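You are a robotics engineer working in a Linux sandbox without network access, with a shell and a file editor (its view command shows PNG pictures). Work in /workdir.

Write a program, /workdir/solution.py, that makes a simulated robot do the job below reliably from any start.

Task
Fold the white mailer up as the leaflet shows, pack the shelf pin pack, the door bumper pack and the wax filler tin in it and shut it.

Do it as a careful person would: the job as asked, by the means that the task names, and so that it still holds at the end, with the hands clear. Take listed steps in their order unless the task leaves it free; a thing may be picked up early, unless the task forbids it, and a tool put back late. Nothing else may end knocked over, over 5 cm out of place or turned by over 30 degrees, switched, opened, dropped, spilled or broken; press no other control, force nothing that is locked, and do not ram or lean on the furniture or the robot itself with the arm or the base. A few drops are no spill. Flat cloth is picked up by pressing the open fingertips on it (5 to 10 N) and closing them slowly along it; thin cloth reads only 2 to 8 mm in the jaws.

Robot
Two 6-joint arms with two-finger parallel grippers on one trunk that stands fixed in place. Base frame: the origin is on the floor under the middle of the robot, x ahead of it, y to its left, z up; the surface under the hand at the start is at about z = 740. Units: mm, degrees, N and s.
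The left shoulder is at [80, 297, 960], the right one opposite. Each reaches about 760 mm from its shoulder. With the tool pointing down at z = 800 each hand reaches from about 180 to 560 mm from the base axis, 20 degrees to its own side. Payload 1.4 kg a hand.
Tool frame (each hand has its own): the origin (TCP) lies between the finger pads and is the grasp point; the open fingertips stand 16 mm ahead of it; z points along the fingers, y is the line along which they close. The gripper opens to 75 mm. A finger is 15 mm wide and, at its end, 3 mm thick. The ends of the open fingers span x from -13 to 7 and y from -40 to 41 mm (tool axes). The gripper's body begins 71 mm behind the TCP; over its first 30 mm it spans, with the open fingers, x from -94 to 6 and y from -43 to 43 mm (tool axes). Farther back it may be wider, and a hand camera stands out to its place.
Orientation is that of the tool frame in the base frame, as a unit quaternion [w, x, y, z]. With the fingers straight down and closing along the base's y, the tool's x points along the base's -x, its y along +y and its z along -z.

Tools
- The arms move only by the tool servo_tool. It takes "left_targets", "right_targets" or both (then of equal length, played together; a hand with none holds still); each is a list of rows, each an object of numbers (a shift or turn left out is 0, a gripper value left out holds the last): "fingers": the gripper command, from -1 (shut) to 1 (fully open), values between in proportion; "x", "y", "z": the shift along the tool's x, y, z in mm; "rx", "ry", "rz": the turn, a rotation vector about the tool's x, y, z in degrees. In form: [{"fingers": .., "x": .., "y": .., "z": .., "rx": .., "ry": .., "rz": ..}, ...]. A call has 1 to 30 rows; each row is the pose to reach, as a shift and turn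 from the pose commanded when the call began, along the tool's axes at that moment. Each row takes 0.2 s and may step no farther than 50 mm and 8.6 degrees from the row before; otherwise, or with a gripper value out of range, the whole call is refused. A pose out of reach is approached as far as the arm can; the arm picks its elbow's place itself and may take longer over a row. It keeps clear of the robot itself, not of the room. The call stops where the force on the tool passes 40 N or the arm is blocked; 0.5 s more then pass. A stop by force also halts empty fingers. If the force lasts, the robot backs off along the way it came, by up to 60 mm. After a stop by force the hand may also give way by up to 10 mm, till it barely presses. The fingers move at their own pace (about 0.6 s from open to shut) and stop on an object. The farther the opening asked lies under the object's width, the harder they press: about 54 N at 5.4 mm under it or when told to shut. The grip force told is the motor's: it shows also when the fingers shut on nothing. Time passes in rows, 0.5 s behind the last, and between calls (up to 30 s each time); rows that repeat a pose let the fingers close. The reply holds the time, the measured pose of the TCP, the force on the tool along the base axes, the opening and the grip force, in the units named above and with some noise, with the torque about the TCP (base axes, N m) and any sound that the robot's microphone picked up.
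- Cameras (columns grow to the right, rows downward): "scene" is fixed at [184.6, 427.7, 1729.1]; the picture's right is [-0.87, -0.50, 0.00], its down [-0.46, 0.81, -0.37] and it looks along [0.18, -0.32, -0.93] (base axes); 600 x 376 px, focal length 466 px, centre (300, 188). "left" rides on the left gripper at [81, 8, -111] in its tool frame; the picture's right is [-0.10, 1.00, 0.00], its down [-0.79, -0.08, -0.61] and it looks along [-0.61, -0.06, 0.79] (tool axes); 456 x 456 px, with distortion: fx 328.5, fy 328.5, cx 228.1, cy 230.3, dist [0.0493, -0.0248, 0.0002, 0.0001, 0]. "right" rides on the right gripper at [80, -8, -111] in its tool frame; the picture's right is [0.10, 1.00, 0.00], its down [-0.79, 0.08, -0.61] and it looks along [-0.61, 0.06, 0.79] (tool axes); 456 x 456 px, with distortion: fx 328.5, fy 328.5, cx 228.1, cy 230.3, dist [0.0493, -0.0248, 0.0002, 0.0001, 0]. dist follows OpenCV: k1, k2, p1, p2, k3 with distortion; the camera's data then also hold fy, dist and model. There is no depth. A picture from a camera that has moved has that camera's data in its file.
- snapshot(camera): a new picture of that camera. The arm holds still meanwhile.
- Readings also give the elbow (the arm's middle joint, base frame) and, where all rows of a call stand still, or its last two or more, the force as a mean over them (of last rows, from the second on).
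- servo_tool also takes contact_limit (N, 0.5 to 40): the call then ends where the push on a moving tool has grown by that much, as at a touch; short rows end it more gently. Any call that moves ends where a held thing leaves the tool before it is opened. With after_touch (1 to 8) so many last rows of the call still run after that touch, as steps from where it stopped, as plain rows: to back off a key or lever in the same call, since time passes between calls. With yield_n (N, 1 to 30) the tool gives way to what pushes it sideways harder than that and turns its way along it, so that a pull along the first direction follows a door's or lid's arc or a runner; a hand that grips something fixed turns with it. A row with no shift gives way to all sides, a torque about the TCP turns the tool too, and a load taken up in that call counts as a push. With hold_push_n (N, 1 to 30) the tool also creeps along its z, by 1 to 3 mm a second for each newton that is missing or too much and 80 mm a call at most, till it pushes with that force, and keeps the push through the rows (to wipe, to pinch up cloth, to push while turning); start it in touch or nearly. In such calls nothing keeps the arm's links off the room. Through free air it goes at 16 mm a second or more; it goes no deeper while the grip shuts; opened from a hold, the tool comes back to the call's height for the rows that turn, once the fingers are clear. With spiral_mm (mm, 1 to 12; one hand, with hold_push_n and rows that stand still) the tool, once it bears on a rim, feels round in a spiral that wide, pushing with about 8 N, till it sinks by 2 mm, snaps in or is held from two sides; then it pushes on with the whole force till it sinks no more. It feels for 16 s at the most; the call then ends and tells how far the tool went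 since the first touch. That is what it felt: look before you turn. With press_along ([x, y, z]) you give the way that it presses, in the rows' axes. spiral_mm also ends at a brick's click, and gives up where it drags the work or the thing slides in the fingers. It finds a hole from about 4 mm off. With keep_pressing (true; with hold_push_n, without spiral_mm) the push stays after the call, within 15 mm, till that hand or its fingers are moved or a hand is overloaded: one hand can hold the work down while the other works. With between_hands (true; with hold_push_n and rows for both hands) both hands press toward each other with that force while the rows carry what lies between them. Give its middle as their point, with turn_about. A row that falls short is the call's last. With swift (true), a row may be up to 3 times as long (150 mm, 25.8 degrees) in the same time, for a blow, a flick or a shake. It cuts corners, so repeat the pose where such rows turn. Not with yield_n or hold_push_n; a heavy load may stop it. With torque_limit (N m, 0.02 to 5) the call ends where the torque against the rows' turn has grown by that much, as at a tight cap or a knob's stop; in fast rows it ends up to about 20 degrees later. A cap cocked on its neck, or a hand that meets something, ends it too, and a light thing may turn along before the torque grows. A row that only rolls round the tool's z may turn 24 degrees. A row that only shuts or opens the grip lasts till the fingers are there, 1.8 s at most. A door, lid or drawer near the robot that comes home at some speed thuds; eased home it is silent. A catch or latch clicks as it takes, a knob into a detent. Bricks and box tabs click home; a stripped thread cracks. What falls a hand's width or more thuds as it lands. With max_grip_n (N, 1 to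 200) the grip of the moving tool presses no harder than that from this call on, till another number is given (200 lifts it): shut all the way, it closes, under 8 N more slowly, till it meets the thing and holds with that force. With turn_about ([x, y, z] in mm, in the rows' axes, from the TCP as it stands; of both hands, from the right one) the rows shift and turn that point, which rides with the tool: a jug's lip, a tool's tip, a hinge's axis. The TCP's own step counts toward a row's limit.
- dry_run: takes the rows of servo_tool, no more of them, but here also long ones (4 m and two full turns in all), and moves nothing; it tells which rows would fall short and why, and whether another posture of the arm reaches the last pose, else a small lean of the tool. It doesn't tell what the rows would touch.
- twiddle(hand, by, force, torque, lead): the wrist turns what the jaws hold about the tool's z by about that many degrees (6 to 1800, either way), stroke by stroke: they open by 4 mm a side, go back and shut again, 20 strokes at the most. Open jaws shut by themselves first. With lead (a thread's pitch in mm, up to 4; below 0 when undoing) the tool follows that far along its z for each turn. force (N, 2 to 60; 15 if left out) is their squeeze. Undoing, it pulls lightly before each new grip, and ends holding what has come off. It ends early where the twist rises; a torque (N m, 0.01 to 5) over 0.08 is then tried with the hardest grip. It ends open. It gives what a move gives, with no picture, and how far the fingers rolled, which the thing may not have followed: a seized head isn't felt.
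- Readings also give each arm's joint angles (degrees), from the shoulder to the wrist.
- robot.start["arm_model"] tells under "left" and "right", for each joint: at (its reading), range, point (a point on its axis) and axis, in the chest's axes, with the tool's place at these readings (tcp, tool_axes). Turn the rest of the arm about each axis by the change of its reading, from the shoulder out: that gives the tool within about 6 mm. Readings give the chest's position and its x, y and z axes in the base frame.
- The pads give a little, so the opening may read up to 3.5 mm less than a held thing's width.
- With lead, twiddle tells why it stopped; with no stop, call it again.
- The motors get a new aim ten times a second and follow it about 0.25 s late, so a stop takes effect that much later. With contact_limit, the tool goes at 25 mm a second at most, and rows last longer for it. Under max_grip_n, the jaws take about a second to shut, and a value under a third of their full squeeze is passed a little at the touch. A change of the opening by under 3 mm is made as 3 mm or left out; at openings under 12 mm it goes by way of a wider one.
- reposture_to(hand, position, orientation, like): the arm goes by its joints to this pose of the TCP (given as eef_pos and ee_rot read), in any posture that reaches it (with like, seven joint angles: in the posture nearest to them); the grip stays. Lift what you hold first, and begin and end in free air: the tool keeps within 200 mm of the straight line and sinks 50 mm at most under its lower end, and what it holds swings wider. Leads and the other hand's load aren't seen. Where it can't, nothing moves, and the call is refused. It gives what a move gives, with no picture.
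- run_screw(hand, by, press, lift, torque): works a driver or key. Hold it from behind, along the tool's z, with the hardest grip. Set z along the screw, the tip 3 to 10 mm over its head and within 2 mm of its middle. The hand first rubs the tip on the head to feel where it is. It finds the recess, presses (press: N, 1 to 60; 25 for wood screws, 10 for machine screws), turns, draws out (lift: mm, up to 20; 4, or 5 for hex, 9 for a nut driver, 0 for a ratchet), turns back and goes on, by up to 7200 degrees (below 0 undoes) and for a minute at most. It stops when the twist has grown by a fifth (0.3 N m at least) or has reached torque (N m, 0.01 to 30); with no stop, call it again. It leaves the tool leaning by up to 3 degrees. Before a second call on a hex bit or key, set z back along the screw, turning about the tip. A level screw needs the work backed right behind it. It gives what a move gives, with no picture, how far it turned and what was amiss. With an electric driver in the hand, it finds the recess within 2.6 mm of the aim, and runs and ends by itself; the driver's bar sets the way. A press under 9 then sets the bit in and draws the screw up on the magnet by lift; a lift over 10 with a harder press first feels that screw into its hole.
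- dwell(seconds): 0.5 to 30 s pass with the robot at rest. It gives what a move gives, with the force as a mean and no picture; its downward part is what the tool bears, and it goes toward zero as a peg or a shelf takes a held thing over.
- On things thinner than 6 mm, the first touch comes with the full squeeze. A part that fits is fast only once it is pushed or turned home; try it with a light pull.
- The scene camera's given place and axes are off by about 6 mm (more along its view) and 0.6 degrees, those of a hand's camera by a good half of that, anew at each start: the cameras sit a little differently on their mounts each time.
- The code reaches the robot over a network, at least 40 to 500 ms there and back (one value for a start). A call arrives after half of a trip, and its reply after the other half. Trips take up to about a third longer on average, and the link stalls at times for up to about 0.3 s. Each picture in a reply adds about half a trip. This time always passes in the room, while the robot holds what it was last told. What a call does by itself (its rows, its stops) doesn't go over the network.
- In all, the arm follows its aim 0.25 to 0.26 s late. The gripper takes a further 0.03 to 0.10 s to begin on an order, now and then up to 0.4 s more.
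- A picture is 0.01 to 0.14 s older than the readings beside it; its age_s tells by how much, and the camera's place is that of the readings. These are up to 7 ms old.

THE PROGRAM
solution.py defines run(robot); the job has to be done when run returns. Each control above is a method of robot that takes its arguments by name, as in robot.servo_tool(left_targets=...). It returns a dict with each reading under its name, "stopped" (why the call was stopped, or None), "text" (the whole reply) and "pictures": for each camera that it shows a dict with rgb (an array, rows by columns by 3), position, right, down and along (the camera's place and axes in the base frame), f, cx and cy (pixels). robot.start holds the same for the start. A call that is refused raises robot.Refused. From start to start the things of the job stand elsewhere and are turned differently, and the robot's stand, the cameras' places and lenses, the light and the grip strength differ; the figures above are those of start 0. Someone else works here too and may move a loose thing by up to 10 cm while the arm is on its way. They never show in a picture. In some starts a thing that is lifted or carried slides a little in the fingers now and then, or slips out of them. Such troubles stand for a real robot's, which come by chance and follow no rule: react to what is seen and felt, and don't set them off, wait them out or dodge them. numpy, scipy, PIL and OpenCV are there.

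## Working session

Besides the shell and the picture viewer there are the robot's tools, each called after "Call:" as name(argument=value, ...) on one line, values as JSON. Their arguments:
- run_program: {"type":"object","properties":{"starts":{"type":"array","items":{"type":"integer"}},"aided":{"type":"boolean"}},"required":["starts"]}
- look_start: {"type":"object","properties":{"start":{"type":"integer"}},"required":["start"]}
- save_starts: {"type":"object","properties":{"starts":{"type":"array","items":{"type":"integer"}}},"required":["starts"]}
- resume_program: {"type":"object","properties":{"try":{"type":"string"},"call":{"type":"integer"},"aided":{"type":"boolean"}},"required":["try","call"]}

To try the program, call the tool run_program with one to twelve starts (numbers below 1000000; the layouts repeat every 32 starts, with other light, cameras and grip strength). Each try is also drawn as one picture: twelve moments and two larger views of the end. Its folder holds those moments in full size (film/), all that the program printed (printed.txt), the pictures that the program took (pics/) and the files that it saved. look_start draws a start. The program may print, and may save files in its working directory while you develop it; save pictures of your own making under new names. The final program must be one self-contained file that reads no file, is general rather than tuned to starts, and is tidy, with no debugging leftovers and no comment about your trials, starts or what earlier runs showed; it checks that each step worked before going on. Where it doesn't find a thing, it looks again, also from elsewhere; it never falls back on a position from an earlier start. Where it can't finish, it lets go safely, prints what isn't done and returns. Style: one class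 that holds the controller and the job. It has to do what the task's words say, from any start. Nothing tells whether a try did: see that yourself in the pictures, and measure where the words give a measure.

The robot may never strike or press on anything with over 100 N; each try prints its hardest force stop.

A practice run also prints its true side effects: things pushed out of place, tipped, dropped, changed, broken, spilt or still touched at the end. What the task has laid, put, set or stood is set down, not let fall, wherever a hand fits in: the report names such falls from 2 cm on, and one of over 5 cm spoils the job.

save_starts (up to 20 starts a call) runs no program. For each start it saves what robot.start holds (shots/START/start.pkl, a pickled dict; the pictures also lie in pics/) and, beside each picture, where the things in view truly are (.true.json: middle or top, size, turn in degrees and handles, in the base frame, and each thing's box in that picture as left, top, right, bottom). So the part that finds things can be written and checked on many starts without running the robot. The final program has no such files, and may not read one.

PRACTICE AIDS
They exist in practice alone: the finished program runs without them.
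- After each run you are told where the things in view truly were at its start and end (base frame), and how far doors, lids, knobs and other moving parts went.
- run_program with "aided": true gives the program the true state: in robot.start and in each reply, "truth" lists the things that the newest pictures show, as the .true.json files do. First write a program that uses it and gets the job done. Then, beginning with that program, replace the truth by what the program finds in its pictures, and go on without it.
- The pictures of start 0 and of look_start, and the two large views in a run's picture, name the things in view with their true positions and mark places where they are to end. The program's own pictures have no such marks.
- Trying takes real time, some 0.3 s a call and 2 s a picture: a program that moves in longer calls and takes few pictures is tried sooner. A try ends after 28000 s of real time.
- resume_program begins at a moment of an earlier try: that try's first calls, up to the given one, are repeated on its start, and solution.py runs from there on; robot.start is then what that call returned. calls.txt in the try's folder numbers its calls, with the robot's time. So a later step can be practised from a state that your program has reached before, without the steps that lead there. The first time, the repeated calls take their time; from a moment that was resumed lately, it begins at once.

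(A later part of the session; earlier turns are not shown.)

```bash
cd /workdir && cat src/e_pack.py
```

```text
    # ---------------------------------------------------------------- packing

    @staticmethod
    def clasp(x, y, way, lean, tilt=0):
        """Tool pose that holds a thing on the table at (x, y) and leans to the heading `way`."""
        return flat(x, y, way) @ shift(z=5 + abs(tilt) * 0.4) @ rx(tilt) @ shift(-lean / 6) @ tool(0, lean)

    def gate(self):
        """A pose beside the box from which the right hand gets both into it and round its lid."""
        return shift(z=110) @ self.clasp(385, -150, 195, 30)

    def fits(self, T, rise=55, margin=8):
        """Whether the right hand gets from the gate down to a pose without touching the mailer."""
        (low, room), (high, more) = self.reach(R, T), self.reach(R, shift(z=rise) @ T)
        return (min(room, more) > margin - 5 and headroom(T) > 18 and clearance({**self.q, R: low}) > margin
                and not self.touches(R, [low, *np.linspace(high, self.reach(R, self.gate())[0], 8)], margin))

    def crowds(self, name, points):
        """Whether another thing lies at one of these points."""
        others = [np.float32(outline_of(key, yaw) + (x, y)) for key, (x, y, yaw) in self.things.items() if key != name]
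        return any(room_at(p, [other]) < 5 for p in points for other in others)

    def hemmed(self, name, x, y, way):
        """Whether another thing is in the way of the fingers that take this one."""
        aside = np.outer((1, -1), SIZES[name][0] / 2 + np.array([6, 16])).flat
        return self.crowds(name, apply(flat(x, y, way), cuboid((-12, 0, 10), aside, [0])))

    def clasps(self, name, *spot):
        """The (heading, lean) with which the right hand can take a thing where it lies or at a spot, the easiest first."""
        x, y, yaw = spot + tuple(self.things[name][len(spot):])
        home = heading([60 - x, -300 - y])
        ways = home + np.arange(-80, 81, 20) if name == TIN else (yaw + 90, yaw - 90)
        options = [(way, lean) for way in ways if not self.hemmed(name, x, y, way)
                   for lean in range(0, 37, 6) if self.fits(self.clasp(x, y, way, lean))]
        return sorted(options, key=lambda option: abs(wrap(option[0] - home)) + abs(option[1] - 27))

    def holds(self, name):
        return abs(self.opening(R) - SIZES[name][0]) < 8

    def retire(self, *moved):
        """Takes the empty right hand back to the gate and looks for the things that may have moved."""
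        self.load = None
        self.move(R, self.gate(), gap=75, by_joints=True, step=42, swing=8)
        if moved:
            self.find(*moved)

    def close_look(self, name, leeway):
        """Measures a thing's place with the hand's camera; tells whether it is about where it was, else retires."""
        before = self.things[name]
        if not self.sight(name, [self.shoot(R)], before[:2], 60):
            return self.retire(name)
        return norm(np.subtract(self.things[name], before)[:2]) < leeway or self.retire()

    def pick(self, name, way, lean):
        """Takes a thing from the table to the gate; tells whether it arrived."""
        turned = self.things[name][2]
        self.travel({R: shift(z=55) @ self.clasp(*self.things[name][:2], way, lean)}, {R: 75}, height=55)
        if not self.close_look(name, 15):
            return False
        x, y, yaw = self.things[name]
        T = self.clasp(x, y, way + (wrap(2 * (yaw - turned)) / 2 if name != TIN else 0), lean)
        if not self.fits(T, margin=0):
            return self.retire()
        self.move(R, shift(z=24) @ T, gap=SIZES[name][0] + 24)
        self.settle(R)
        self.move(R, T, step=8, wait=1)
        if apply(self.actual(R), TIP)[2] > apply(T, TIP)[2] + 7:        # a finger has landed on something
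            self.note('landed', R)
            self.move(R, shift(z=55) @ T)
            return self.retire(*self.things)
        self.grip(R, 18)
        self.note('gripped', R)
        if self.holds(name):
            self.load = (name, T)
        else:
            self.fingers(R, 75, 3)
        self.move(R, shift(z=55) @ T, step=15)
        if self.holds(name):
            self.move(R, self.gate(), by_joints=True, step=24)
        return self.holds(name) or self.retire(name)

    def put(self, name, T, height):
        """Sets the held thing down from a height; tells whether it was still held then."""
        self.move(R, shift(z=height) @ T, by_joints=True, step=24)
        self.settle(R)
        if not self.holds(name):
            return False
        self.move(R, shift(z=10) @ T, step=14)
        self.move(R, T, step=4, wait=1)
        self.note('down', R)
        held, self.load = self.holds(name), None
        self.fingers(R, SIZES[name][0] + 9, 3)
        self.move(R, shift(z=height) @ T, step=18)
        return held

    def free_spot(self, name, outlines, lean):
        """The nearest place right of the mailer where a thing is out of the way and in easy reach. It
        is set down there with the hand at some lean or, with none, slid there."""
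        start, shoulder = np.array(self.things[name][:2]), np.array([60, -300])
        others = [other[:2] for key, other in self.things.items() if key != name]

        def merit(p):
            room = [norm(p - np.array(other)) - 35 for other in others]
            room += [norm(np.linspace(start, p, 12) - other).min() - 10 for other in others if lean is None]
            return min(*room, room_at(p, outlines), 55) - norm(p - start) / 100 - max(0, norm(p - shoulder) - 470) / 6

        spots = product(np.arange(max(self.near + 45, 260), 570, 10.0), np.arange(self.right, -30, 10.0))
        for spot in sorted(spots, key=merit, reverse=True):
            way = heading(shoulder - spot)
            if (not self.hemmed(name, *spot, way) and all(self.fits(self.clasp(*spot, way, k)) for k in (24, 30, lean or 24))
                    and (lean or self.clasps(name, *spot))):
                return spot
        self.things[name] = self.things.pop(name)       # the others go first and make room
        raise Trouble(f'there is no room for the {name}')

    def draw(self, name, spot):
        """Pulls a thing toward a spot with the shut fingers, hooked over its far edge if they reach it."""
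        start, (width, length, height) = np.array(self.things[name][:2]), SIZES[name]
        way, home = spot - start, heading((60, -300) - start)
        slant = 0 if name == TIN else heading(way) - self.things[name][2]
        edge = 0.5 / max(abs(cos(slant)) / width, abs(sin(slant)) / length)
        poses = (shift(*start - beyond * unit(way), TABLE + height - under) @ tool(home + aside + roll, lean, home + aside)
                 for beyond, under in ((edge + 7, 4), (edge - 8, 0), (0, 0), (-10, 0))
                 for lean in (20, 32, 44, 52, 58, 63, 5, -15) for aside in (0, 20, 40) for roll in (0, 85, -85))
        T = next((T for T in poses if not self.crowds(name, [apply(T, TIP)])
                  and all(self.fits(shift(*way * k / 5) @ T, 18) for k in range(6))), None)
        if T is None:
            raise Trouble(f'the {name} lies out of reach')
        self.travel({R: shift(z=18) @ T}, {R: 0}, height=height + 14, max_grip_n=20)
        if self.close_look(name, 10):
            self.move(R, T, step=5)
            self.press(R, 4)
            self.note('hooked', R)
            self.move(R, shift(*way) @ T, force=(*2.6 * unit(way), -4), step=12, wait=1)
            self.note('drawn', R)
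            self.relax(R)
            self.move(R, shift(*-6 * unit(way), 45) @ self.aim(R))
            self.retire(*self.things)

    def fetch(self, name, outlines):
        """Brings a thing to a spot clear of some outlines, turned for an easy grip, or else the
        thing that hems it in; tells the spot."""
        x, y, yaw = self.things[name]
        if name != TIN and self.hemmed(name, x, y, yaw + 90):
            nearest = sorted(self.things, key=lambda other: norm(np.subtract(self.things[other][:2], (x, y))))[1]
            name = nearest if self.clasps(nearest) else name
        options = self.clasps(name)
        spot = self.free_spot(name, outlines, max(options[0][1], 12) if options else None)
        self.note(f'fetch {name} to {spot} by {options[:1]}')
        if not options:
            self.draw(name, spot)
        elif self.pick(name, *options[0]):
            self.put(name, self.clasp(*spot, heading([60 - spot[0], -300 - spot[1]]), max(options[0][1], 12)), 55)
            self.retire(name)
        return spot

    def inside(self, name):
        return (abs(apply(inv(self.box), (*self.things[name][:2], 0))[:2]) < (85, 60)).all()

    def pack(self, name):
        x, y, way, (least, most), tilt = BERTHS[name]
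        for _ in range(10):
            options = [option for option in self.clasps(name) if least - 6 <= option[1] <= most + 6]
            if not options:
                self.fetch(name, self.footprint(self.box))
                continue
            grasp = min(options, key=lambda option: abs(option[1] - np.clip(option[1], least, most)))
            self.note(f'{name} {grasp}')
            if self.pick(name, *grasp):
                self.look()
                T = shift(z=3.5) @ self.clasp(*apply(self.box, (x, y, 0))[:2], unflat(self.box)[2] + way,
                                              np.clip(grasp[1], least, most), tilt)
                beside = shift(-25, -150, 95) @ T
                self.move(R, beside, by_joints=True, step=24)
                done = self.put(name, T, 95)
                seen = self.sight(name, [self.shoot(R)], apply(T, TIP)[:2], 40)
                self.move(R, beside)
                if done or (seen and self.inside(name)):
                    self.retire()
                    return self.things.pop(name)
                self.retire(name)
            if self.inside(name):                       # it has slipped from the fingers into the box
                return self.things.pop(name)
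        raise Trouble(f'the {name} does not get into the mailer')

    def step_pack(self):
        self.travel({R: self.gate()}, {R: 75})
        self.look(R)
        self.find(*self.things)
        for name in list(self.things):
            self.pack(name)
            self.report()
```

```bash
cd /workdir && sed -n '1,22p;155,205p' runs/067_start217/log.txt | cut -c1-220
```

```text
== calibrate [0] t=0
[3] look calibrate 1.00 e[ 12.6 -13.   -0.6]  B(471,123,-71,0)
  inject 25 [('front_ears', 'over')]
[38] look calibrate 1.00 e[ 12.6 -13.3  -0.6] 
  bias [3.3 5.8 0. ] L [ 0.8  0.8 -0.3 -2.1  2.3  3.3] R [ 0.1  0.8  0.1  3.9 -0.7  2.9] edge 356.0
[40] sight shel [ 581. -203.   26.] e[-1.  1.  0.]
[40] sight door [693. -33. 126.] e[-1. -1. -2.]
[40] sight wax  [ 402. -142.    0.] e[1. 1. 0.]
  side -237.0
== clear [40] t=71
[40] fetch door bumper pack to (np.float64(491.0), np.float64(-165.0)) by [] 
[42] sight door [696. -29. 128.] e[2. 3. 0.]
[44] hooked r [205 191 15] e[-9 0 2] F[0 -3 5] g0.0/0
[45] drawn r [275 -45 14] e[0 -2 1] F[-1 3 4] g0.0/0
[50] sight shel [ 581. -203.   26.] e[-1.  1.  0.]
[50] sight door [ 496. -170.  122.] e[ 1.  1. -2.]
[50] sight wax  [ 400. -141.    0.] e[-1.  2.  0.]
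== turn [50] t=99
[55] look drag 0.96 
[58] dragged 1/11/11 [463.6 150.  -56.6] l [-67 188 2] e[-7 3 0] F[4 0 6] g0.2/0 B(471,156,-61,0)
[58] dragged r [47 -23 4] e[-13 7 2] F[0 -3 5] g0.0/0
[59] dragged 4/11/11 [447.5 150.  -34.5] l [-65 185 2] e[-5 0 0] F[5 0 7] g0.4/0 B(462,161,-45,0)
[453] 13 r [88 26 15] e[0 -4 -3] F[1 -4 15] g9.5/1 ri:118 rt:62
  [454] !!  click, click
[454] 18 r [88 26 13] e[0 -5 -4] F[0 -6 20] g9.5/0 ri:100 rt:80 back:87
== pack [464] t=812
[468] look step_pack 0.69 e[ 3.1 -1.2  0.4]  B(406,119,-92,0) front:89 back:89
[470] sight shel [ 581. -204.   26.] e[-1.  0.  0.]
[470] sight door [ 495. -170.  124.] e[-0.  1.  0.]
[470] sight wax  [ 400. -143.    0.] e[-1.  0.  0.]
[470] shelf pin pack (116, 30) 
[472] sight shel [ 653. -205.   24.] e[-5.  8.  0.]
[473] fetch shelf pin pack to (np.float64(521.0), np.float64(-75.0)) by [] 
[475] sight shel NONE 
[478] sight shel [ 654. -213.   24.] e[-3.  1.  0.]
[478] fetch shelf pin pack to (np.float64(521.0), np.float64(-75.0)) by [] 
[480] sight shel NONE 
[483] sight shel [ 653. -214.   24.] e[-1.  1.  1.]
[483] fetch shelf pin pack to (np.float64(521.0), np.float64(-75.0)) by [] 
[485] sight shel NONE 
[488] sight shel [ 652. -216.   24.] e[-2.  1.  1.]
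[488] fetch shelf pin pack to (np.float64(521.0), np.float64(-75.0)) by [] 
[490] sight shel NONE 
[493] sight shel [ 652. -215.   22.] e[-2.  2. -1.]
[493] fetch shelf pin pack to (np.float64(521.0), np.float64(-75.0)) by [] 
[495] sight shel NONE 
[498] sight shel [ 650. -215.   20.] e[-1.  1. -1.]
[498] fetch shelf pin pack to (np.float64(521.0), np.float64(-75.0)) by [] 
[500] sight shel NONE 
[503] sight shel [ 647. -216.   20.] e[-2.  0.  1.]
[503] fetch shelf pin pack to (np.float64(521.0), np.float64(-75.0)) by [] 
[505] sight shel NONE 
[508] sight shel [ 645. -216.   18.] e[-1.  0.  1.]
[508] fetch shelf pin pack to (np.float64(521.0), np.float64(-75.0)) by [] 
[510] sight shel NONE 
[513] sight shel [ 645. -216.   18.] e[-1.  0.  1.]
[513] fetch shelf pin pack to (np.float64(521.0), np.float64(-75.0)) by [] 
[515] sight shel NONE 
[518] sight shel [ 642. -216.   18.] e[-1.  0.  2.]
  [518] TROUBLE the shelf pin pack does not get into the mailer @ pack:1686 step_pack:1693
[521] then l [-393 -386 204] e[4 0 4] F[0 -1 0] g23.9/0
[521] then r [273 -16 113] e[0 -1 -2] F[-2 3 0] g74.9/0
[529] look recover 0.78 lid=-1(+0~2)? tuck=-2(+0~2)? 
[532] look recover 0.79 lid=-1(-0~20) tuck=-2(-2~20) 
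[534] look recover 0.79 lid=-1(-0~20) tuck=-2(-2~20) 
[537] look recover 0.78 lid=-2(-1~2) tuck=-1(-1~2) 
[549] look step_pack 0.66 
[551] sight shel [ 642. -216.   16.] e[-1.  0.  0.]
[551] sight door [ 495. -170.  124.] e[-0.  1.  0.]
[551] sight wax  [ 399. -141.    0.] e[-2.  2.  0.]
[551] fetch shelf pin pack to (np.float64(511.0), np.float64(-75.0)) by [] 
[553] sight shel NONE 
[556] sight shel [ 639. -215.   14.] e[-1.  1.  0.]
```

View /workdir/runs/067_start217/film.png

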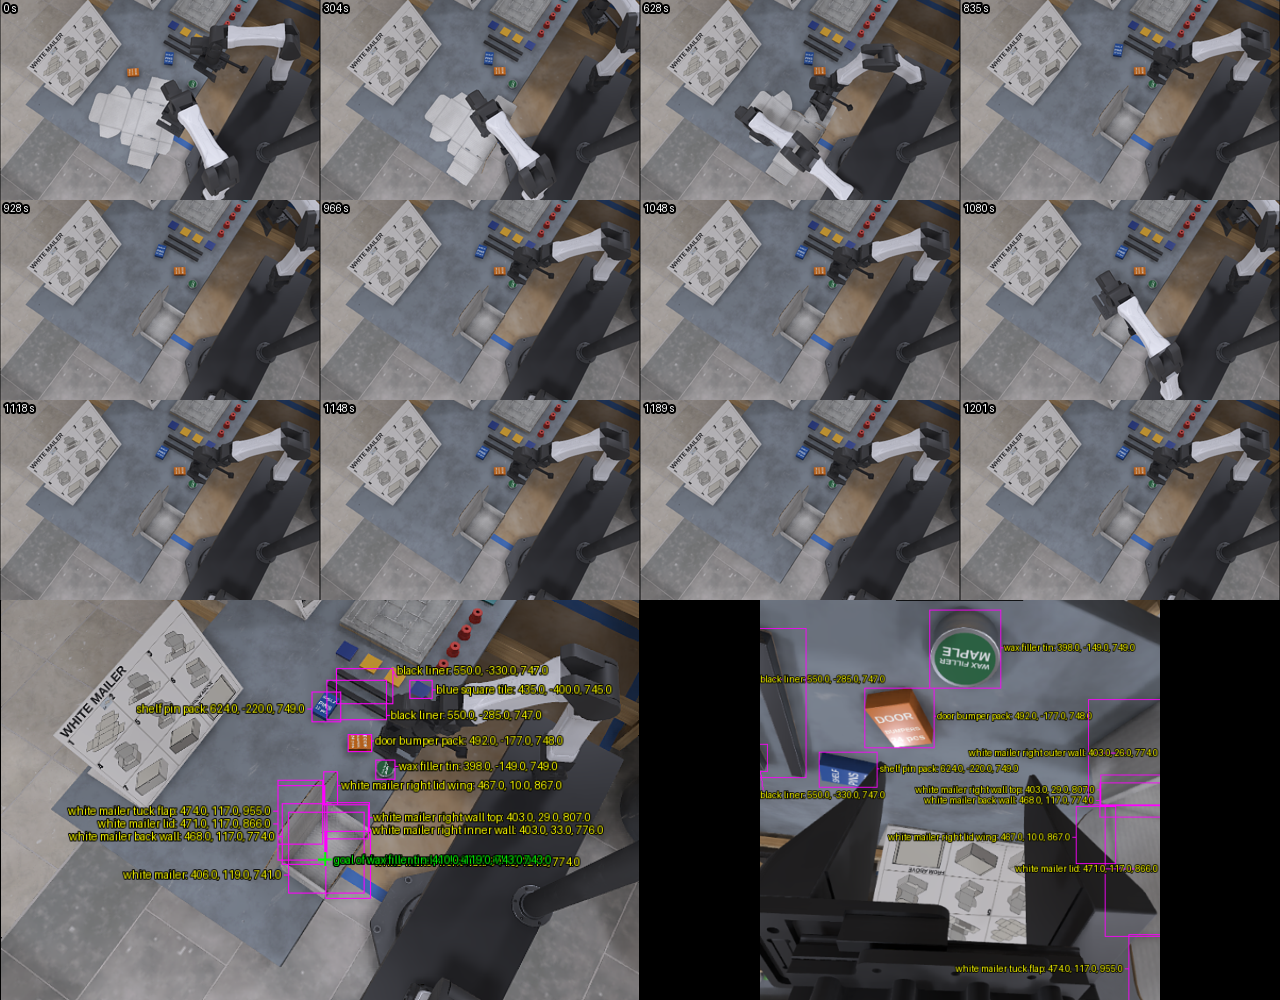

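```bash
cd /workdir && cat shw.py | head -30; python3 shw.py runs/067_start217 472 475 478 490; sed -n '470,480p' runs/067_start217/calls.txt | cut -c1-200
```

```text
# shw.py DIR call,call.. [scale] : raw recorded pictures
from off import *
rec=records(sys.argv[1]); want=[int(c) for c in sys.argv[2].split(',')]; ims=[]
for r in rec:
    if r['kind']=='shot' and r['id'][0] in want:
        im=cv2.imdecode(r['p']['rgb'],1)[...,::-1].copy()
        if r['cam']=='scene' and r['B']:
            p=r['p']; C=Job.given(p); uv=apply(inv(C),[*r['B'][:2],800]); uv=uv[:2]/uv[2]*p['f']+(p['cx'],p['cy']); im=cv2.resize(cv2.getRectSubPix(im,(228,228),tuple(map(float,uv))),None,fx=2,fy=2,interpolation=cv2.INTER_CUBIC)
        cv2.putText(im,str(r['id']),(3,14),0,.5,(0,255,255),1); ims.append(im)
sheet(ims,min(4,len(ims)),scale=float(sys.argv[3]) if len(sys.argv)>3 else .8)
470 816.1 s snapshot
471 822.5 s servo_tool
472 822.6 s snapshot
473 826.1 s servo_tool
474 830.7 s servo_tool
475 830.8 s snapshot
476 834.6 s servo_tool
477 834.7 s snapshot
478 834.9 s snapshot
479 840.7 s servo_tool
480 840.8 s snapshotTraceback (most recent call last):
  File "/workdir/shw.py", line 3, in <module>
    rec=records(sys.argv[1]); want=[int(c) for c in sys.argv[2].split(',')]; ims=[]
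  File "/workdir/off.py", line 25, in records
    f=open(f'/workdir/runs/{d}/rec.pkl','rb'); out=[]
FileNotFoundError: [Errno 2] No such file or directory: '/workdir/runs/runs/067_start217/rec.pkl'
```

```bash
cd /workdir && cat src/c_vision.py
```

```text
    # ---------------------------------------------------------------- seeing

    def develop(self, camera, picture):
        """Frees a picture of its distortion and marks where the arms hide the view."""
        f, centre = picture['f'], np.array([picture['cx'], picture['cy']])
        lens = np.array([[f, 0, centre[0]], [0, picture.get('fy', f), centre[1]], [0, 0, 1]])
        ideal = np.array([[f, 0, centre[0]], [0, f, centre[1]], [0, 0, 1]])
        size = np.array(picture['rgb'].shape[1::-1])
        maps = cv2.initUndistortRectifyMap(lens, np.array(picture.get('dist', [0] * 5), float), None, ideal, size, cv2.CV_32FC1)
        rgb = cv2.remap(np.asarray(picture['rgb'], np.float32), *maps, cv2.INTER_CUBIC, borderMode=cv2.BORDER_REPLICATE)
        rgb = np.maximum(cv2.GaussianBlur(rgb, (0, 0), 0.6), 0)
        shot = SimpleNamespace(camera=camera, f=f, centre=centre, size=size, rgb=rgb, given=self.given(picture),
                               light=np.log(rgb[..., 2] * 0.5 + rgb[..., 1] * 0.5 + 15), wobble=np.zeros(6))
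        if camera in SIGN:
            shot.q = self.joints(camera, shot.given @ inv(self.bracket[camera]))
        free = np.zeros(rgb.shape[:2], np.uint8)
        free[(maps[0] > 1) & (maps[1] > 1) & (maps[0] < size[0] - 2) & (maps[1] < size[1] - 2)] = 1
        for hand in SIGN:
            parts = arm_parts(self.limbs(hand, shot.q if hand == camera else self.joints(hand)), self.opening(hand))
            for corners in parts[-3:] if hand == camera else parts:
                uv, depth = pixels(shot, self.viewpoint(shot), corners)
                if depth.max() > 40:
                    cv2.fillConvexPoly(free, cv2.convexHull(uv.astype(np.int32)), 0)
        shot.free = cv2.erode(free, np.ones((7, 7)))
        return shot

    @staticmethod
    def given(picture):
        axes = np.c_[picture['right'], picture['down'], picture['along']]
        return pose(Rotation.from_matrix(axes).as_matrix(), picture['position'])

    def shoot(self, camera):
        return self.develop(camera, self.robot.snapshot(camera=camera)['pictures'][camera])

    def viewpoint(self, shot):
        """The camera's pose for a picture, with all that is known of its errors."""
        name = shot.camera
        T = self.place(name, shot.q) @ self.bracket[name] if name in SIGN else shot.given
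        return T @ awry(self.error[name]) @ awry(shot.wobble)

    def frames(self):
        """For each panel, the move from its place in the flat blank to where it is."""
        return np.array([self.panel(name) for name in NAMES]) @ UNFOLD

    def match(self, shots, doubt, reach):
        """Sets the mailer's edges against the pictures. Tells for each point its panel, how it moves
        with each unknown, the steps of brightness near it, and how near the camera is."""
        frames, found = self.frames(), []
        for i, shot in enumerate(shots):
            camera = self.viewpoint(shot)
            owner, place, slope = visible_edges(frames, shot, camera)
            if not len(owner):
                continue
            wrench, blocks = np.c_[slope, np.radians(np.cross(place, slope))], []
            for key, sigma in doubt.items():
                twists = np.zeros((len(sigma), 6))
                if key in ('box', shot.camera, i) or key in PANELS:
                    for k, change in enumerate(np.eye(len(sigma)) * 1e-3):
                        before = self.panel(key if key in PANELS else 'floor')
                        self.nudge(shots, key, change)
                        D = camera @ inv(self.viewpoint(shot)) @ self.panel(key if key in PANELS else 'floor') @ inv(before)
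                        self.nudge(shots, key, -change)
                        twists[k] = np.r_[D[:3, 3], turn_of(D)] * 1e3
                blocks.append(wrench @ twists.T * (CARRIES[key][owner, None] if key in PANELS else 1))
            off, clear, free = steps_near(shot, pixels(shot, camera, place)[0], unit(slope @ camera[:3, :2]), reach)
            found.append([a[free] for a in (owner, np.hstack(blocks), off, clear, norm(place - camera[:3, 3]))])
        if not found:
            raise Trouble('the mailer is out of sight')
        return [np.concatenate(parts) for parts in zip(*found)]

    def nudge(self, shots, key, change):
        if key == 'box':
            self.box = flat(*(unflat(self.box) + change))
        elif key in PANELS:
            self.angle[key] += change[0]
        elif key in self.error:
            self.error[key] += change
            self.stand.update({key: self.footing(key)} if key in SIGN else {})
        else:
            shots[key].wobble += change

    def fit(self, shots, doubt, search=True):
        """Adjusts the unknowns, each known so far to within its doubt, till the mailer's edges fall on
        those in the pictures. Tells the doubt that is left and the share of edges that were found."""
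        doubt = {key: np.atleast_1d(np.array(sigma, float)) for key, sigma in doubt.items()}
        ends = np.cumsum([len(sigma) for sigma in doubt.values()])
        where = {key: slice(end - len(sigma), end) for (key, sigma), end in zip(doubt.items(), ends)}
        sigma = np.hstack(list(doubt.values()))
        moved = np.hstack([shots[key].wobble if isinstance(key, int) else self.error.get(key, 0 * doubt[key]) for key in doubt])
        spread = sigma.copy()
        for key in ['box'] + [name for name in NAMES if doubt.get(name, 0) > 2.5] if search else []:
            part, size = where[key], doubt[key]
            if key == 'box':
                grid, starts, spread[part] = np.array(list(product(np.linspace(-2.6, 2.6, 19), repeat=3))) * size, [0], size / 7
            else:
                n = int(size[0] * 0.3 + 0.5)
                grid, starts, spread[part] = np.arange(-4, 4.1)[:, None], 8 * np.arange(-n, n + 1), 0.6
            best = (-np.inf, None)
            for start in starts:
                self.nudge(shots, key, start + 0 * size)
                owner, J, off, clear, _ = self.match(shots, doubt, 60 if key == 'box' else 30)
                self.nudge(shots, key, -start + 0 * size)
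                use = np.ones(len(J), bool) if key == 'box' else CARRIES[key][owner]
                J, off, clear = J[use], off[use], clear[use]
                width = np.sqrt(1 + J ** 2 @ spread ** 2)[:, None]
                table = (clear[..., None] * np.exp(-0.5 * ((np.arange(-64, 65) - off[..., None]) / width[..., None]) ** 2)).max(1)
                index = np.clip(J[:, part] @ grid.T + 64.5, 0, 128).astype(int)
                score = np.take_along_axis(table / np.sqrt(width), index, 1).sum(0) - 0.5 * (((start + grid) / size) ** 2).sum(1)
                best = max(best, (score.max(), start + grid[score.argmax()]), key=lambda choice: choice[0])
            self.nudge(shots, key, best[1])
            moved[part] += best[1]
        for loose in (1, 0.4, 0.1):
            owner, J, off, clear, distance = self.match(shots, doubt, 30 if loose == 1 else 12)
            change, rows = np.zeros(len(sigma)), np.arange(len(J))
            width = np.sqrt(J ** 2 @ spread ** 2) * loose * search + 1 + 2 * loose
            for share in (1, 1, 0.8, 0.6, 0.5):
                miss = off - (J @ change)[:, None]
                weights = clear / (1 + (miss / np.maximum(width * share, 1)[:, None]) ** 2) ** 2
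                pick = weights.argmax(1)
                weight = weights[rows, pick] / np.maximum(width * share / 2, 1)
                information = J.T @ (J * weight[:, None]) + np.diag(sigma ** -2)
                change = np.linalg.solve(information, J.T @ (weight * off[rows, pick]) - moved / sigma ** 2)
            moved += change
            for key, part in where.items():
                self.nudge(shots, key, change[part])
        left = np.sqrt(np.diag(np.linalg.inv(information)))
        met = ((abs(miss) < 2) & (clear > 0.1)).any(1)
        return SimpleNamespace(left={key: left[part] for key, part in where.items()}, owner=owner, met=met, distance=distance)

    def bent(self, name, angle, doubt=12):
        self.angle[name], self.doubt[name] = angle, doubt

    def fix(self, name, angle):
        self.angle[name] = angle
        self.doubt.pop(name, None)

    def look(self, *hands, doubt=5):
        """Measures the mailer's place and its flaps' angles with the scene camera and those of some hands."""
        return self.study([self.shoot(camera) for camera in ('scene', *hands)], doubt)

    def study(self, shots, doubt):
        """Fits the mailer to pictures; searches round its last place if it matches poorly there.
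        Tells the share of its edges that were found."""
        box, angle, fits = self.box, dict(self.angle), []
        wobbles = {i: WOBBLE if shot.camera in SIGN else WOBBLE * (2, 2, 4, 0.3, 0.3, 0.3) for i, shot in enumerate(shots)}
        for handicap in (0, 0.15):
            if handicap:
                self.scan(shots, unflat(box)[2] + 3 * np.arange(-doubt - 10, doubt + 11), 110 + 3 * doubt)
            found = self.fit(shots, {'box': (doubt, doubt, 0.4 * doubt), **wobbles, **self.doubt})
            fits.append((found.met.sum() / max(70, len(found.met)) - handicap, found, self.box, self.angle))
            self.box, self.angle = box, dict(angle)
            if fits[-1][0] > 0.6:
                break
            for shot in shots:
                shot.wobble[:] = 0
        share, found, *place = max(fits, key=lambda fit: fit[0])
        if share < 0.35:
            raise Trouble('the mailer is not to be seen')
        self.box, self.angle = place
        for name in self.doubt:
            afar = 0.25 if self.doubt[name] > 4 and 'ear' not in name else 0
            weight = CARRIES[name][found.owner] * np.where(found.distance < 400, 1, afar)
            if weight @ found.met > max(8, 0.65 * weight.sum()) and found.left[name][0] < 1.5:
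                self.doubt[name] = 2
            else:
                self.angle[name] = angle[name]
        return share

    def measure(self, hand, *names):
        """Looks till the angles of these flaps are known, also from other places."""
        self.look(hand)
        for name in names:
            for view in ((0, 0), (70, 20, 90), (-70, 20, -90), (0, 35)):
                middle = apply(self.panel(name), (*np.mean(PANELS[name][2], 0), 0))
                if self.doubt[name] > 4 and self.face(hand, middle, 130, *view):
                    self.look(hand)
            if self.doubt[name] > 4:
                raise Trouble(f'the {name} flap is not to be seen')

    def approach(self, hand, goal, gap, height=100, flap=None, doubt=5, **options):
        """Goes to the pose that `goal` tells and looks from there, above all at one flap; goes again
        if the mailer is found elsewhere."""
        if flap:
            self.doubt[flap] = max(self.doubt[flap], 8) if flap in self.doubt else 1
        for _ in range(3):
            T = goal()
            self.travel({hand: T}, {hand: gap}, height, **options)
            self.look(hand, doubt=doubt)
            if norm(apply(goal(), TIP) - apply(T, TIP)) < 10 and norm(turn_of(inv(T) @ goal())) < 10:
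                return
        raise Trouble('the mailer does not stay in its place')

    def scan(self, shots, yaws, span=900):
        """Looks for the mailer's outline within a span of its last place, in pictures laid flat on the table."""
        x, y = np.meshgrid(np.arange(0, 900, 4.0), np.arange(-400, 700, 4.0))
        field, best = np.zeros((2, *x.shape), np.float32), (-np.inf, None)
        for shot in shots:
            uv, depth = pixels(shot, self.viewpoint(shot), np.dstack([x, y, 0 * x + TABLE + 2]))
            uv = uv.astype(np.float32)
            light = cv2.GaussianBlur(cv2.remap(shot.light, uv, None, cv2.INTER_LINEAR), (0, 0), 0.7)
            fall = -np.array(np.gradient(light))[::-1]
            free = cv2.erode(cv2.remap(shot.free, uv, None, cv2.INTER_NEAREST), np.ones((3, 3))) * (depth > 30)
            field += fall / np.hypot(np.hypot(*fall), 0.06) * free
        field = [cv2.GaussianBlur(part, (0, 0), 1) for part in field]
        camera, place = self.viewpoint(shots[0]), unflat(self.box)[:2]
        whole = SimpleNamespace(f=shots[0].f, centre=np.array([2000, 2000]), size=np.array([4000, 4000]))
        for yaw in yaws:
            self.box = flat(*place, yaw)
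            _, points, slope = visible_edges(self.frames(), whole, camera)
            sight = points - camera[:3, 3]
            cells = ((points + sight * ((TABLE + 2 - points[:, 2]) / sight[:, 2])[:, None])[:, :2] - place) / 4 + 90.5
            stencil = np.zeros((181, 181, 2), np.float32)
            np.add.at(stencil, tuple(np.clip(cells, 0, 180).astype(int).T[::-1]), unit(slope[:, :2]))
            score = sum(cv2.filter2D(field[k], -1, stencil[..., k], borderType=cv2.BORDER_CONSTANT) for k in (0, 1))
            score *= np.hypot(x - place[0], y - place[1]) < span
            best = max(best, (score.max(), (x.flat[score.argmax()], y.flat[score.argmax()], yaw)), key=lambda choice: choice[0])
        self.box = flat(*best[1])

    def face(self, hand, target, distance, roll=0, lean=0, toward=0):
        """Takes a hand to where, that far from a point, its camera has it in free view; tells whether it got there.
        It rolls and leans as told, counted from the way to the shoulder, and leans on as the reach calls for."""
        home = heading(np.array([60, 300 * SIGN[hand]]) - target[:2])
        top = max(apply(self.panel(name), (max(outline)[0], 0, 0))[2] for name, (_, _, outline) in PANELS.items()) - TABLE
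        for more in sorted(range(-24, 61, 6), key=abs):
            T = shift(*target) @ rz(home) @ ry(more) @ tool(roll, lean, toward) @ shift(distance * 0.3 - 36, 0, -distance)
            q, room = self.reach(hand, T)
            if (room > 10 and clearance({**self.q, hand: q}) > 20 and headroom(T) > 50 and T[2, 3] > TABLE + 0.6 * distance
                    and T[0, 3] > 190 and not self.touches(hand, np.linspace(self.q[hand], q, 6)[2:], 20)):
                with suppress(Trouble):
                    self.travel({hand: T}, height=min(top + 65, 110))
                    return True
                break
        return False

    def survey(self, hand):
        """Pictures of the flat blank from many postures."""
        spots = apply(self.box, cuboid((-110, 110), (-62, 62, 140), [3]))
        spots = sorted(spots, key=lambda p: norm(p[:2] - (60, 300 * SIGN[hand])))
        views = ((270, 0), (130, 80), (190, 20, 28, 90), (110, 0, 36), (190, -20, 28, -90), (130, -80), (90, -20),
                 (220, 50), (220, -50), (160, 0, 14, 90), (160, 0, 14, -90))
        shots = (self.shoot(hand) for i, view in enumerate(views) if any(self.face(hand, spots[k], *view) for k in (i % 3, 0)))
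        return list(islice(shots, 7))

    def register(self, shot):
        """Shifts a picture's viewpoint till it agrees with the blank; tells whether it shows enough of it."""
        box, camera = self.box, self.viewpoint(shot)
        for start in sorted(product((0, 35, -35), repeat=2), key=norm):
            self.box, shot.wobble = shift(*start) @ box, np.zeros(6)
            with suppress(Trouble):
                self.fit([shot], {'box': (12, 12, 4), 0: (3, 3, 6, 1.5, 1.5, 1.5)})
                found = self.fit([shot], {'box': (3, 3, 1), 0: (6, 6, 9, 3, 3, 3)}, search=False)
                if found.met.sum() > max(40, 0.75 * len(found.met)):
                    D = inv(camera) @ box @ inv(self.box) @ self.viewpoint(shot)
                    self.box, shot.wobble = box, np.r_[D[:3, 3], turn_of(D)]
                    return True
        self.box = box
        return False

    def adjust(self, shots):
        """Finds the errors of the arms and cameras from pictures of the flat blank, leaving out
        pictures that don't agree with the rest; tells whether enough of them do."""
        shots = [shot for shot in shots if self.register(shot)]
        arm = (2.5, 2.5, 2.5, 0.35, 0.35, 0.35, 0.7, 0.6, 0.6, 2.5, 2, 3, 4, 4, 4, 0.3, 0.3, 0.01)
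        while min(sum(shot.camera == hand for shot in shots) for hand in SIGN) >= 4:
            self.fit(shots, {'box': (30, 30, 5), 'scene': (5, 5, 9, 0.5, 0.5, 0.5), L: arm, R: arm,
                             **dict.fromkeys(range(len(shots)), WOBBLE)}, search=False)
            odd = [norm(shot.wobble / WOBBLE) for shot in shots]
            if max(odd) < 6:
                return True
            del shots[np.argmax(odd)]
        return False

    def calibrate(self):
        """Finds the blank and learns from pictures of it how the arms and cameras truly stand; tells the pictures."""
        first = self.develop('scene', self.robot.start['pictures']['scene'])
        self.park(L, R)
        for _ in range(3):
            shots = [self.shoot('scene')]
            self.scan([first, *shots], range(-180, 180, 4))
            self.study(shots, 5)
            before = self.box
            for hand in SIGN:
                shots += self.survey(hand)
                self.park(hand)
            first = self.shoot('scene')
            self.study([first], 5)
            shots[0].wobble[:] = 0
            if norm(unflat(self.box) - unflat(before)) < 2 and self.adjust(shots):
                return shots
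        raise Trouble('the pictures of the blank do not agree')

    def lay_flat(self, shot, x, y, height=0):
        """The logarithms of a picture's colours on a grid over the table, and where nothing hides the view."""
        camera, points = self.viewpoint(shot), np.dstack([x, y, 0 * x + TABLE + height])
        uv, depth = pixels(shot, camera, points)
        free = cv2.remap(shot.free, uv.astype(np.float32), None, cv2.INTER_NEAREST) * (depth > 30)
        free *= pierce(self.frames(), camera[:3, 3], points.reshape(-1, 3)).max(0).reshape(x.shape) < 0
        return np.log(cv2.remap(shot.rgb, uv.astype(np.float32), None, cv2.INTER_LINEAR) + 8), free

    def table_edge(self, shots):
        """How far ahead the table begins: the farthest long edge that runs across before the robot."""
        x, y = np.meshgrid(np.arange(150, 410, 2.0), np.arange(-560, 500, 4.0))
        steps, seen = 0, 30
        for level, free in (self.lay_flat(shot, x, y) for shot in shots):
            free = cv2.erode(free, np.ones((3, 9)))[:, 3:-3]
            steps += (np.clip(norm(level[:, 6:] - level[:, :-6]) / 0.2 - 0.4, 0, 1) * free).sum(0)
            seen += free.sum(0)
        share = steps / seen
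        return x[0, 3:-3][share >= min(0.68, share.max())].max() - 4

    def table_side(self, shots):
        """How far to the right the table is seen to be free of the dark strips that lie there."""
        x, y = np.meshgrid(self.near + np.arange(100, 300, 4.0), np.arange(-90, -240, -3.0))
        dark, seen = 0, 0
        for level, free in (self.lay_flat(shot, x, y) for shot in shots):
            if free.sum() > 300:
                dark += ((level.max(2) < np.percentile(level.max(2)[free > 0], 70) - 0.4) * free).sum(1)
                seen += free.sum(1)
        return y[np.logical_or(dark > 0.45 * seen, seen < 20)].max(initial=y.min())

    def tint(self, name, shot, middle, cells, size):
        """The picture laid flat at the height of a thing's top: its hues, how much of that thing's colour
        they hold, and where nothing hides the view."""
        steps = (np.arange(2 * cells + 1) - cells) * size
        level, free = self.lay_flat(shot, *np.meshgrid(middle[0] + steps, middle[1] + steps), SIZES[name][2])
        hue = level[..., ::2] - level[..., 1:2]
        hue = (hue - (np.median(hue[free > 0], 0) if free.any() else 0)) @ rz(HUES[name][0])[:2, :2]
        return hue, (np.maximum(hue[..., 0] - 1.5 * abs(hue[..., 1]), 0) * free).astype(np.float32), free.astype(np.float32)

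    def spot(self, name, shot, middle, span):
        """Looks for a thing within a span of a place. Tells how well the best find matches, and its (x, y, yaw)."""
        height = SIZES[name][2]
        eye, best = self.viewpoint(shot)[:3, 3], (0, None)
        blobs = cv2.GaussianBlur(np.minimum(self.tint(name, shot, middle, span // 4, 4.0)[1], 0.45), (0, 0), 3.5)
        blobs[:, middle[0] + 4 * (np.arange(len(blobs)) - span // 4) < self.near + 10] = 0
        peaks = np.argwhere((blobs == cv2.dilate(blobs, np.ones((11, 11)))) & (blobs > 0.06))
        for peak in sorted(peaks, key=lambda peak: -blobs[tuple(peak)])[:6]:
            near = middle + (peak[::-1] - span // 4) * 4.0
            hue, tint, free = self.tint(name, shot, near, 75, 1.0)
            core = np.s_[55:96, 55:96]
            strength, (_, leeway, least) = np.percentile(tint[core], 88), HUES[name]
            likeness = np.clip((leeway - abs(heading((hue * tint[..., None] ** 2)[core].sum((0, 1))))) / 5, 0, strength > least)
            patches = cv2.findContours(np.uint8(tint > least / 2), cv2.RETR_EXTERNAL, cv2.CHAIN_APPROX_SIMPLE)[0]
            tint, filled = np.minimum(tint / max(least, 0.7 * strength), 1), np.zeros_like(tint)
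            for patch in patches:                       # print and glare belong to the thing
                cv2.fillConvexPoly(filled, cv2.convexHull(patch), 1)
            tint = np.maximum(tint, cv2.erode(filled, np.ones((5, 5))))
            foot = (eye[:2] - near) * height / (eye[2] - TABLE)
            for yaw in ([0] if name == TIN else range(0, 180, 2)) if likeness else []:
                top = outline_of(name, yaw)
                outline = 0.875 * top if name == TIN else np.r_[top, top * (1 - height / (eye[2] - TABLE)) + foot]
                inside = np.zeros((131, 131), np.float32)
                cv2.fillConvexPoly(inside, cv2.convexHull(((outline + 65) * 16).astype(np.int32)), 1, shift=4)
                stencil = (3 * inside - 2 * cv2.dilate(inside, np.ones((7, 7)))) / inside.sum()
                score = cv2.filter2D((tint - 0.25) * free, -1, stencil, borderType=cv2.BORDER_CONSTANT)[50:101, 50:101]
                row, column = np.unravel_index(score.argmax(), score.shape)
                best = max(best, (score.max() * likeness, (near[0] + column - 25, near[1] + row - 25, yaw)),
                           key=lambda choice: choice[0])
        return best

    def sight(self, name, shots, middle=(480, -40), span=360):
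        """Notes the place of a thing if the pictures show it; tells whether they do."""
        score, place = max((self.spot(name, shot, np.array(middle), span) for shot in shots), key=lambda find: find[0])
        seen = score > (0.38 if span > 100 else 0.25)
        if seen:
            self.things[name] = place
        return seen

    def find(self, *names):
        """Looks all over the table for things, also from other places."""
        known = [self.things[name][:2] for name in names if name in self.things]
        for target in (None, *known, (400, -130), (600, -130), (450, -250), (300, -80), (450, 50), (680, -40)):
            if target is None or self.face(R, np.array([*target, TABLE]), 220):
                shots = [self.shoot('scene'), self.shoot(R)]
                names = [name for name in names if not self.sight(name, shots)]
                if not names:
                    return
        raise Trouble(f'the {names[0]} is not to be seen')
```

```bash
cd /workdir && python3 shw.py 067_start217 472,475,478,490,553,601
```

```text
(no output)
```

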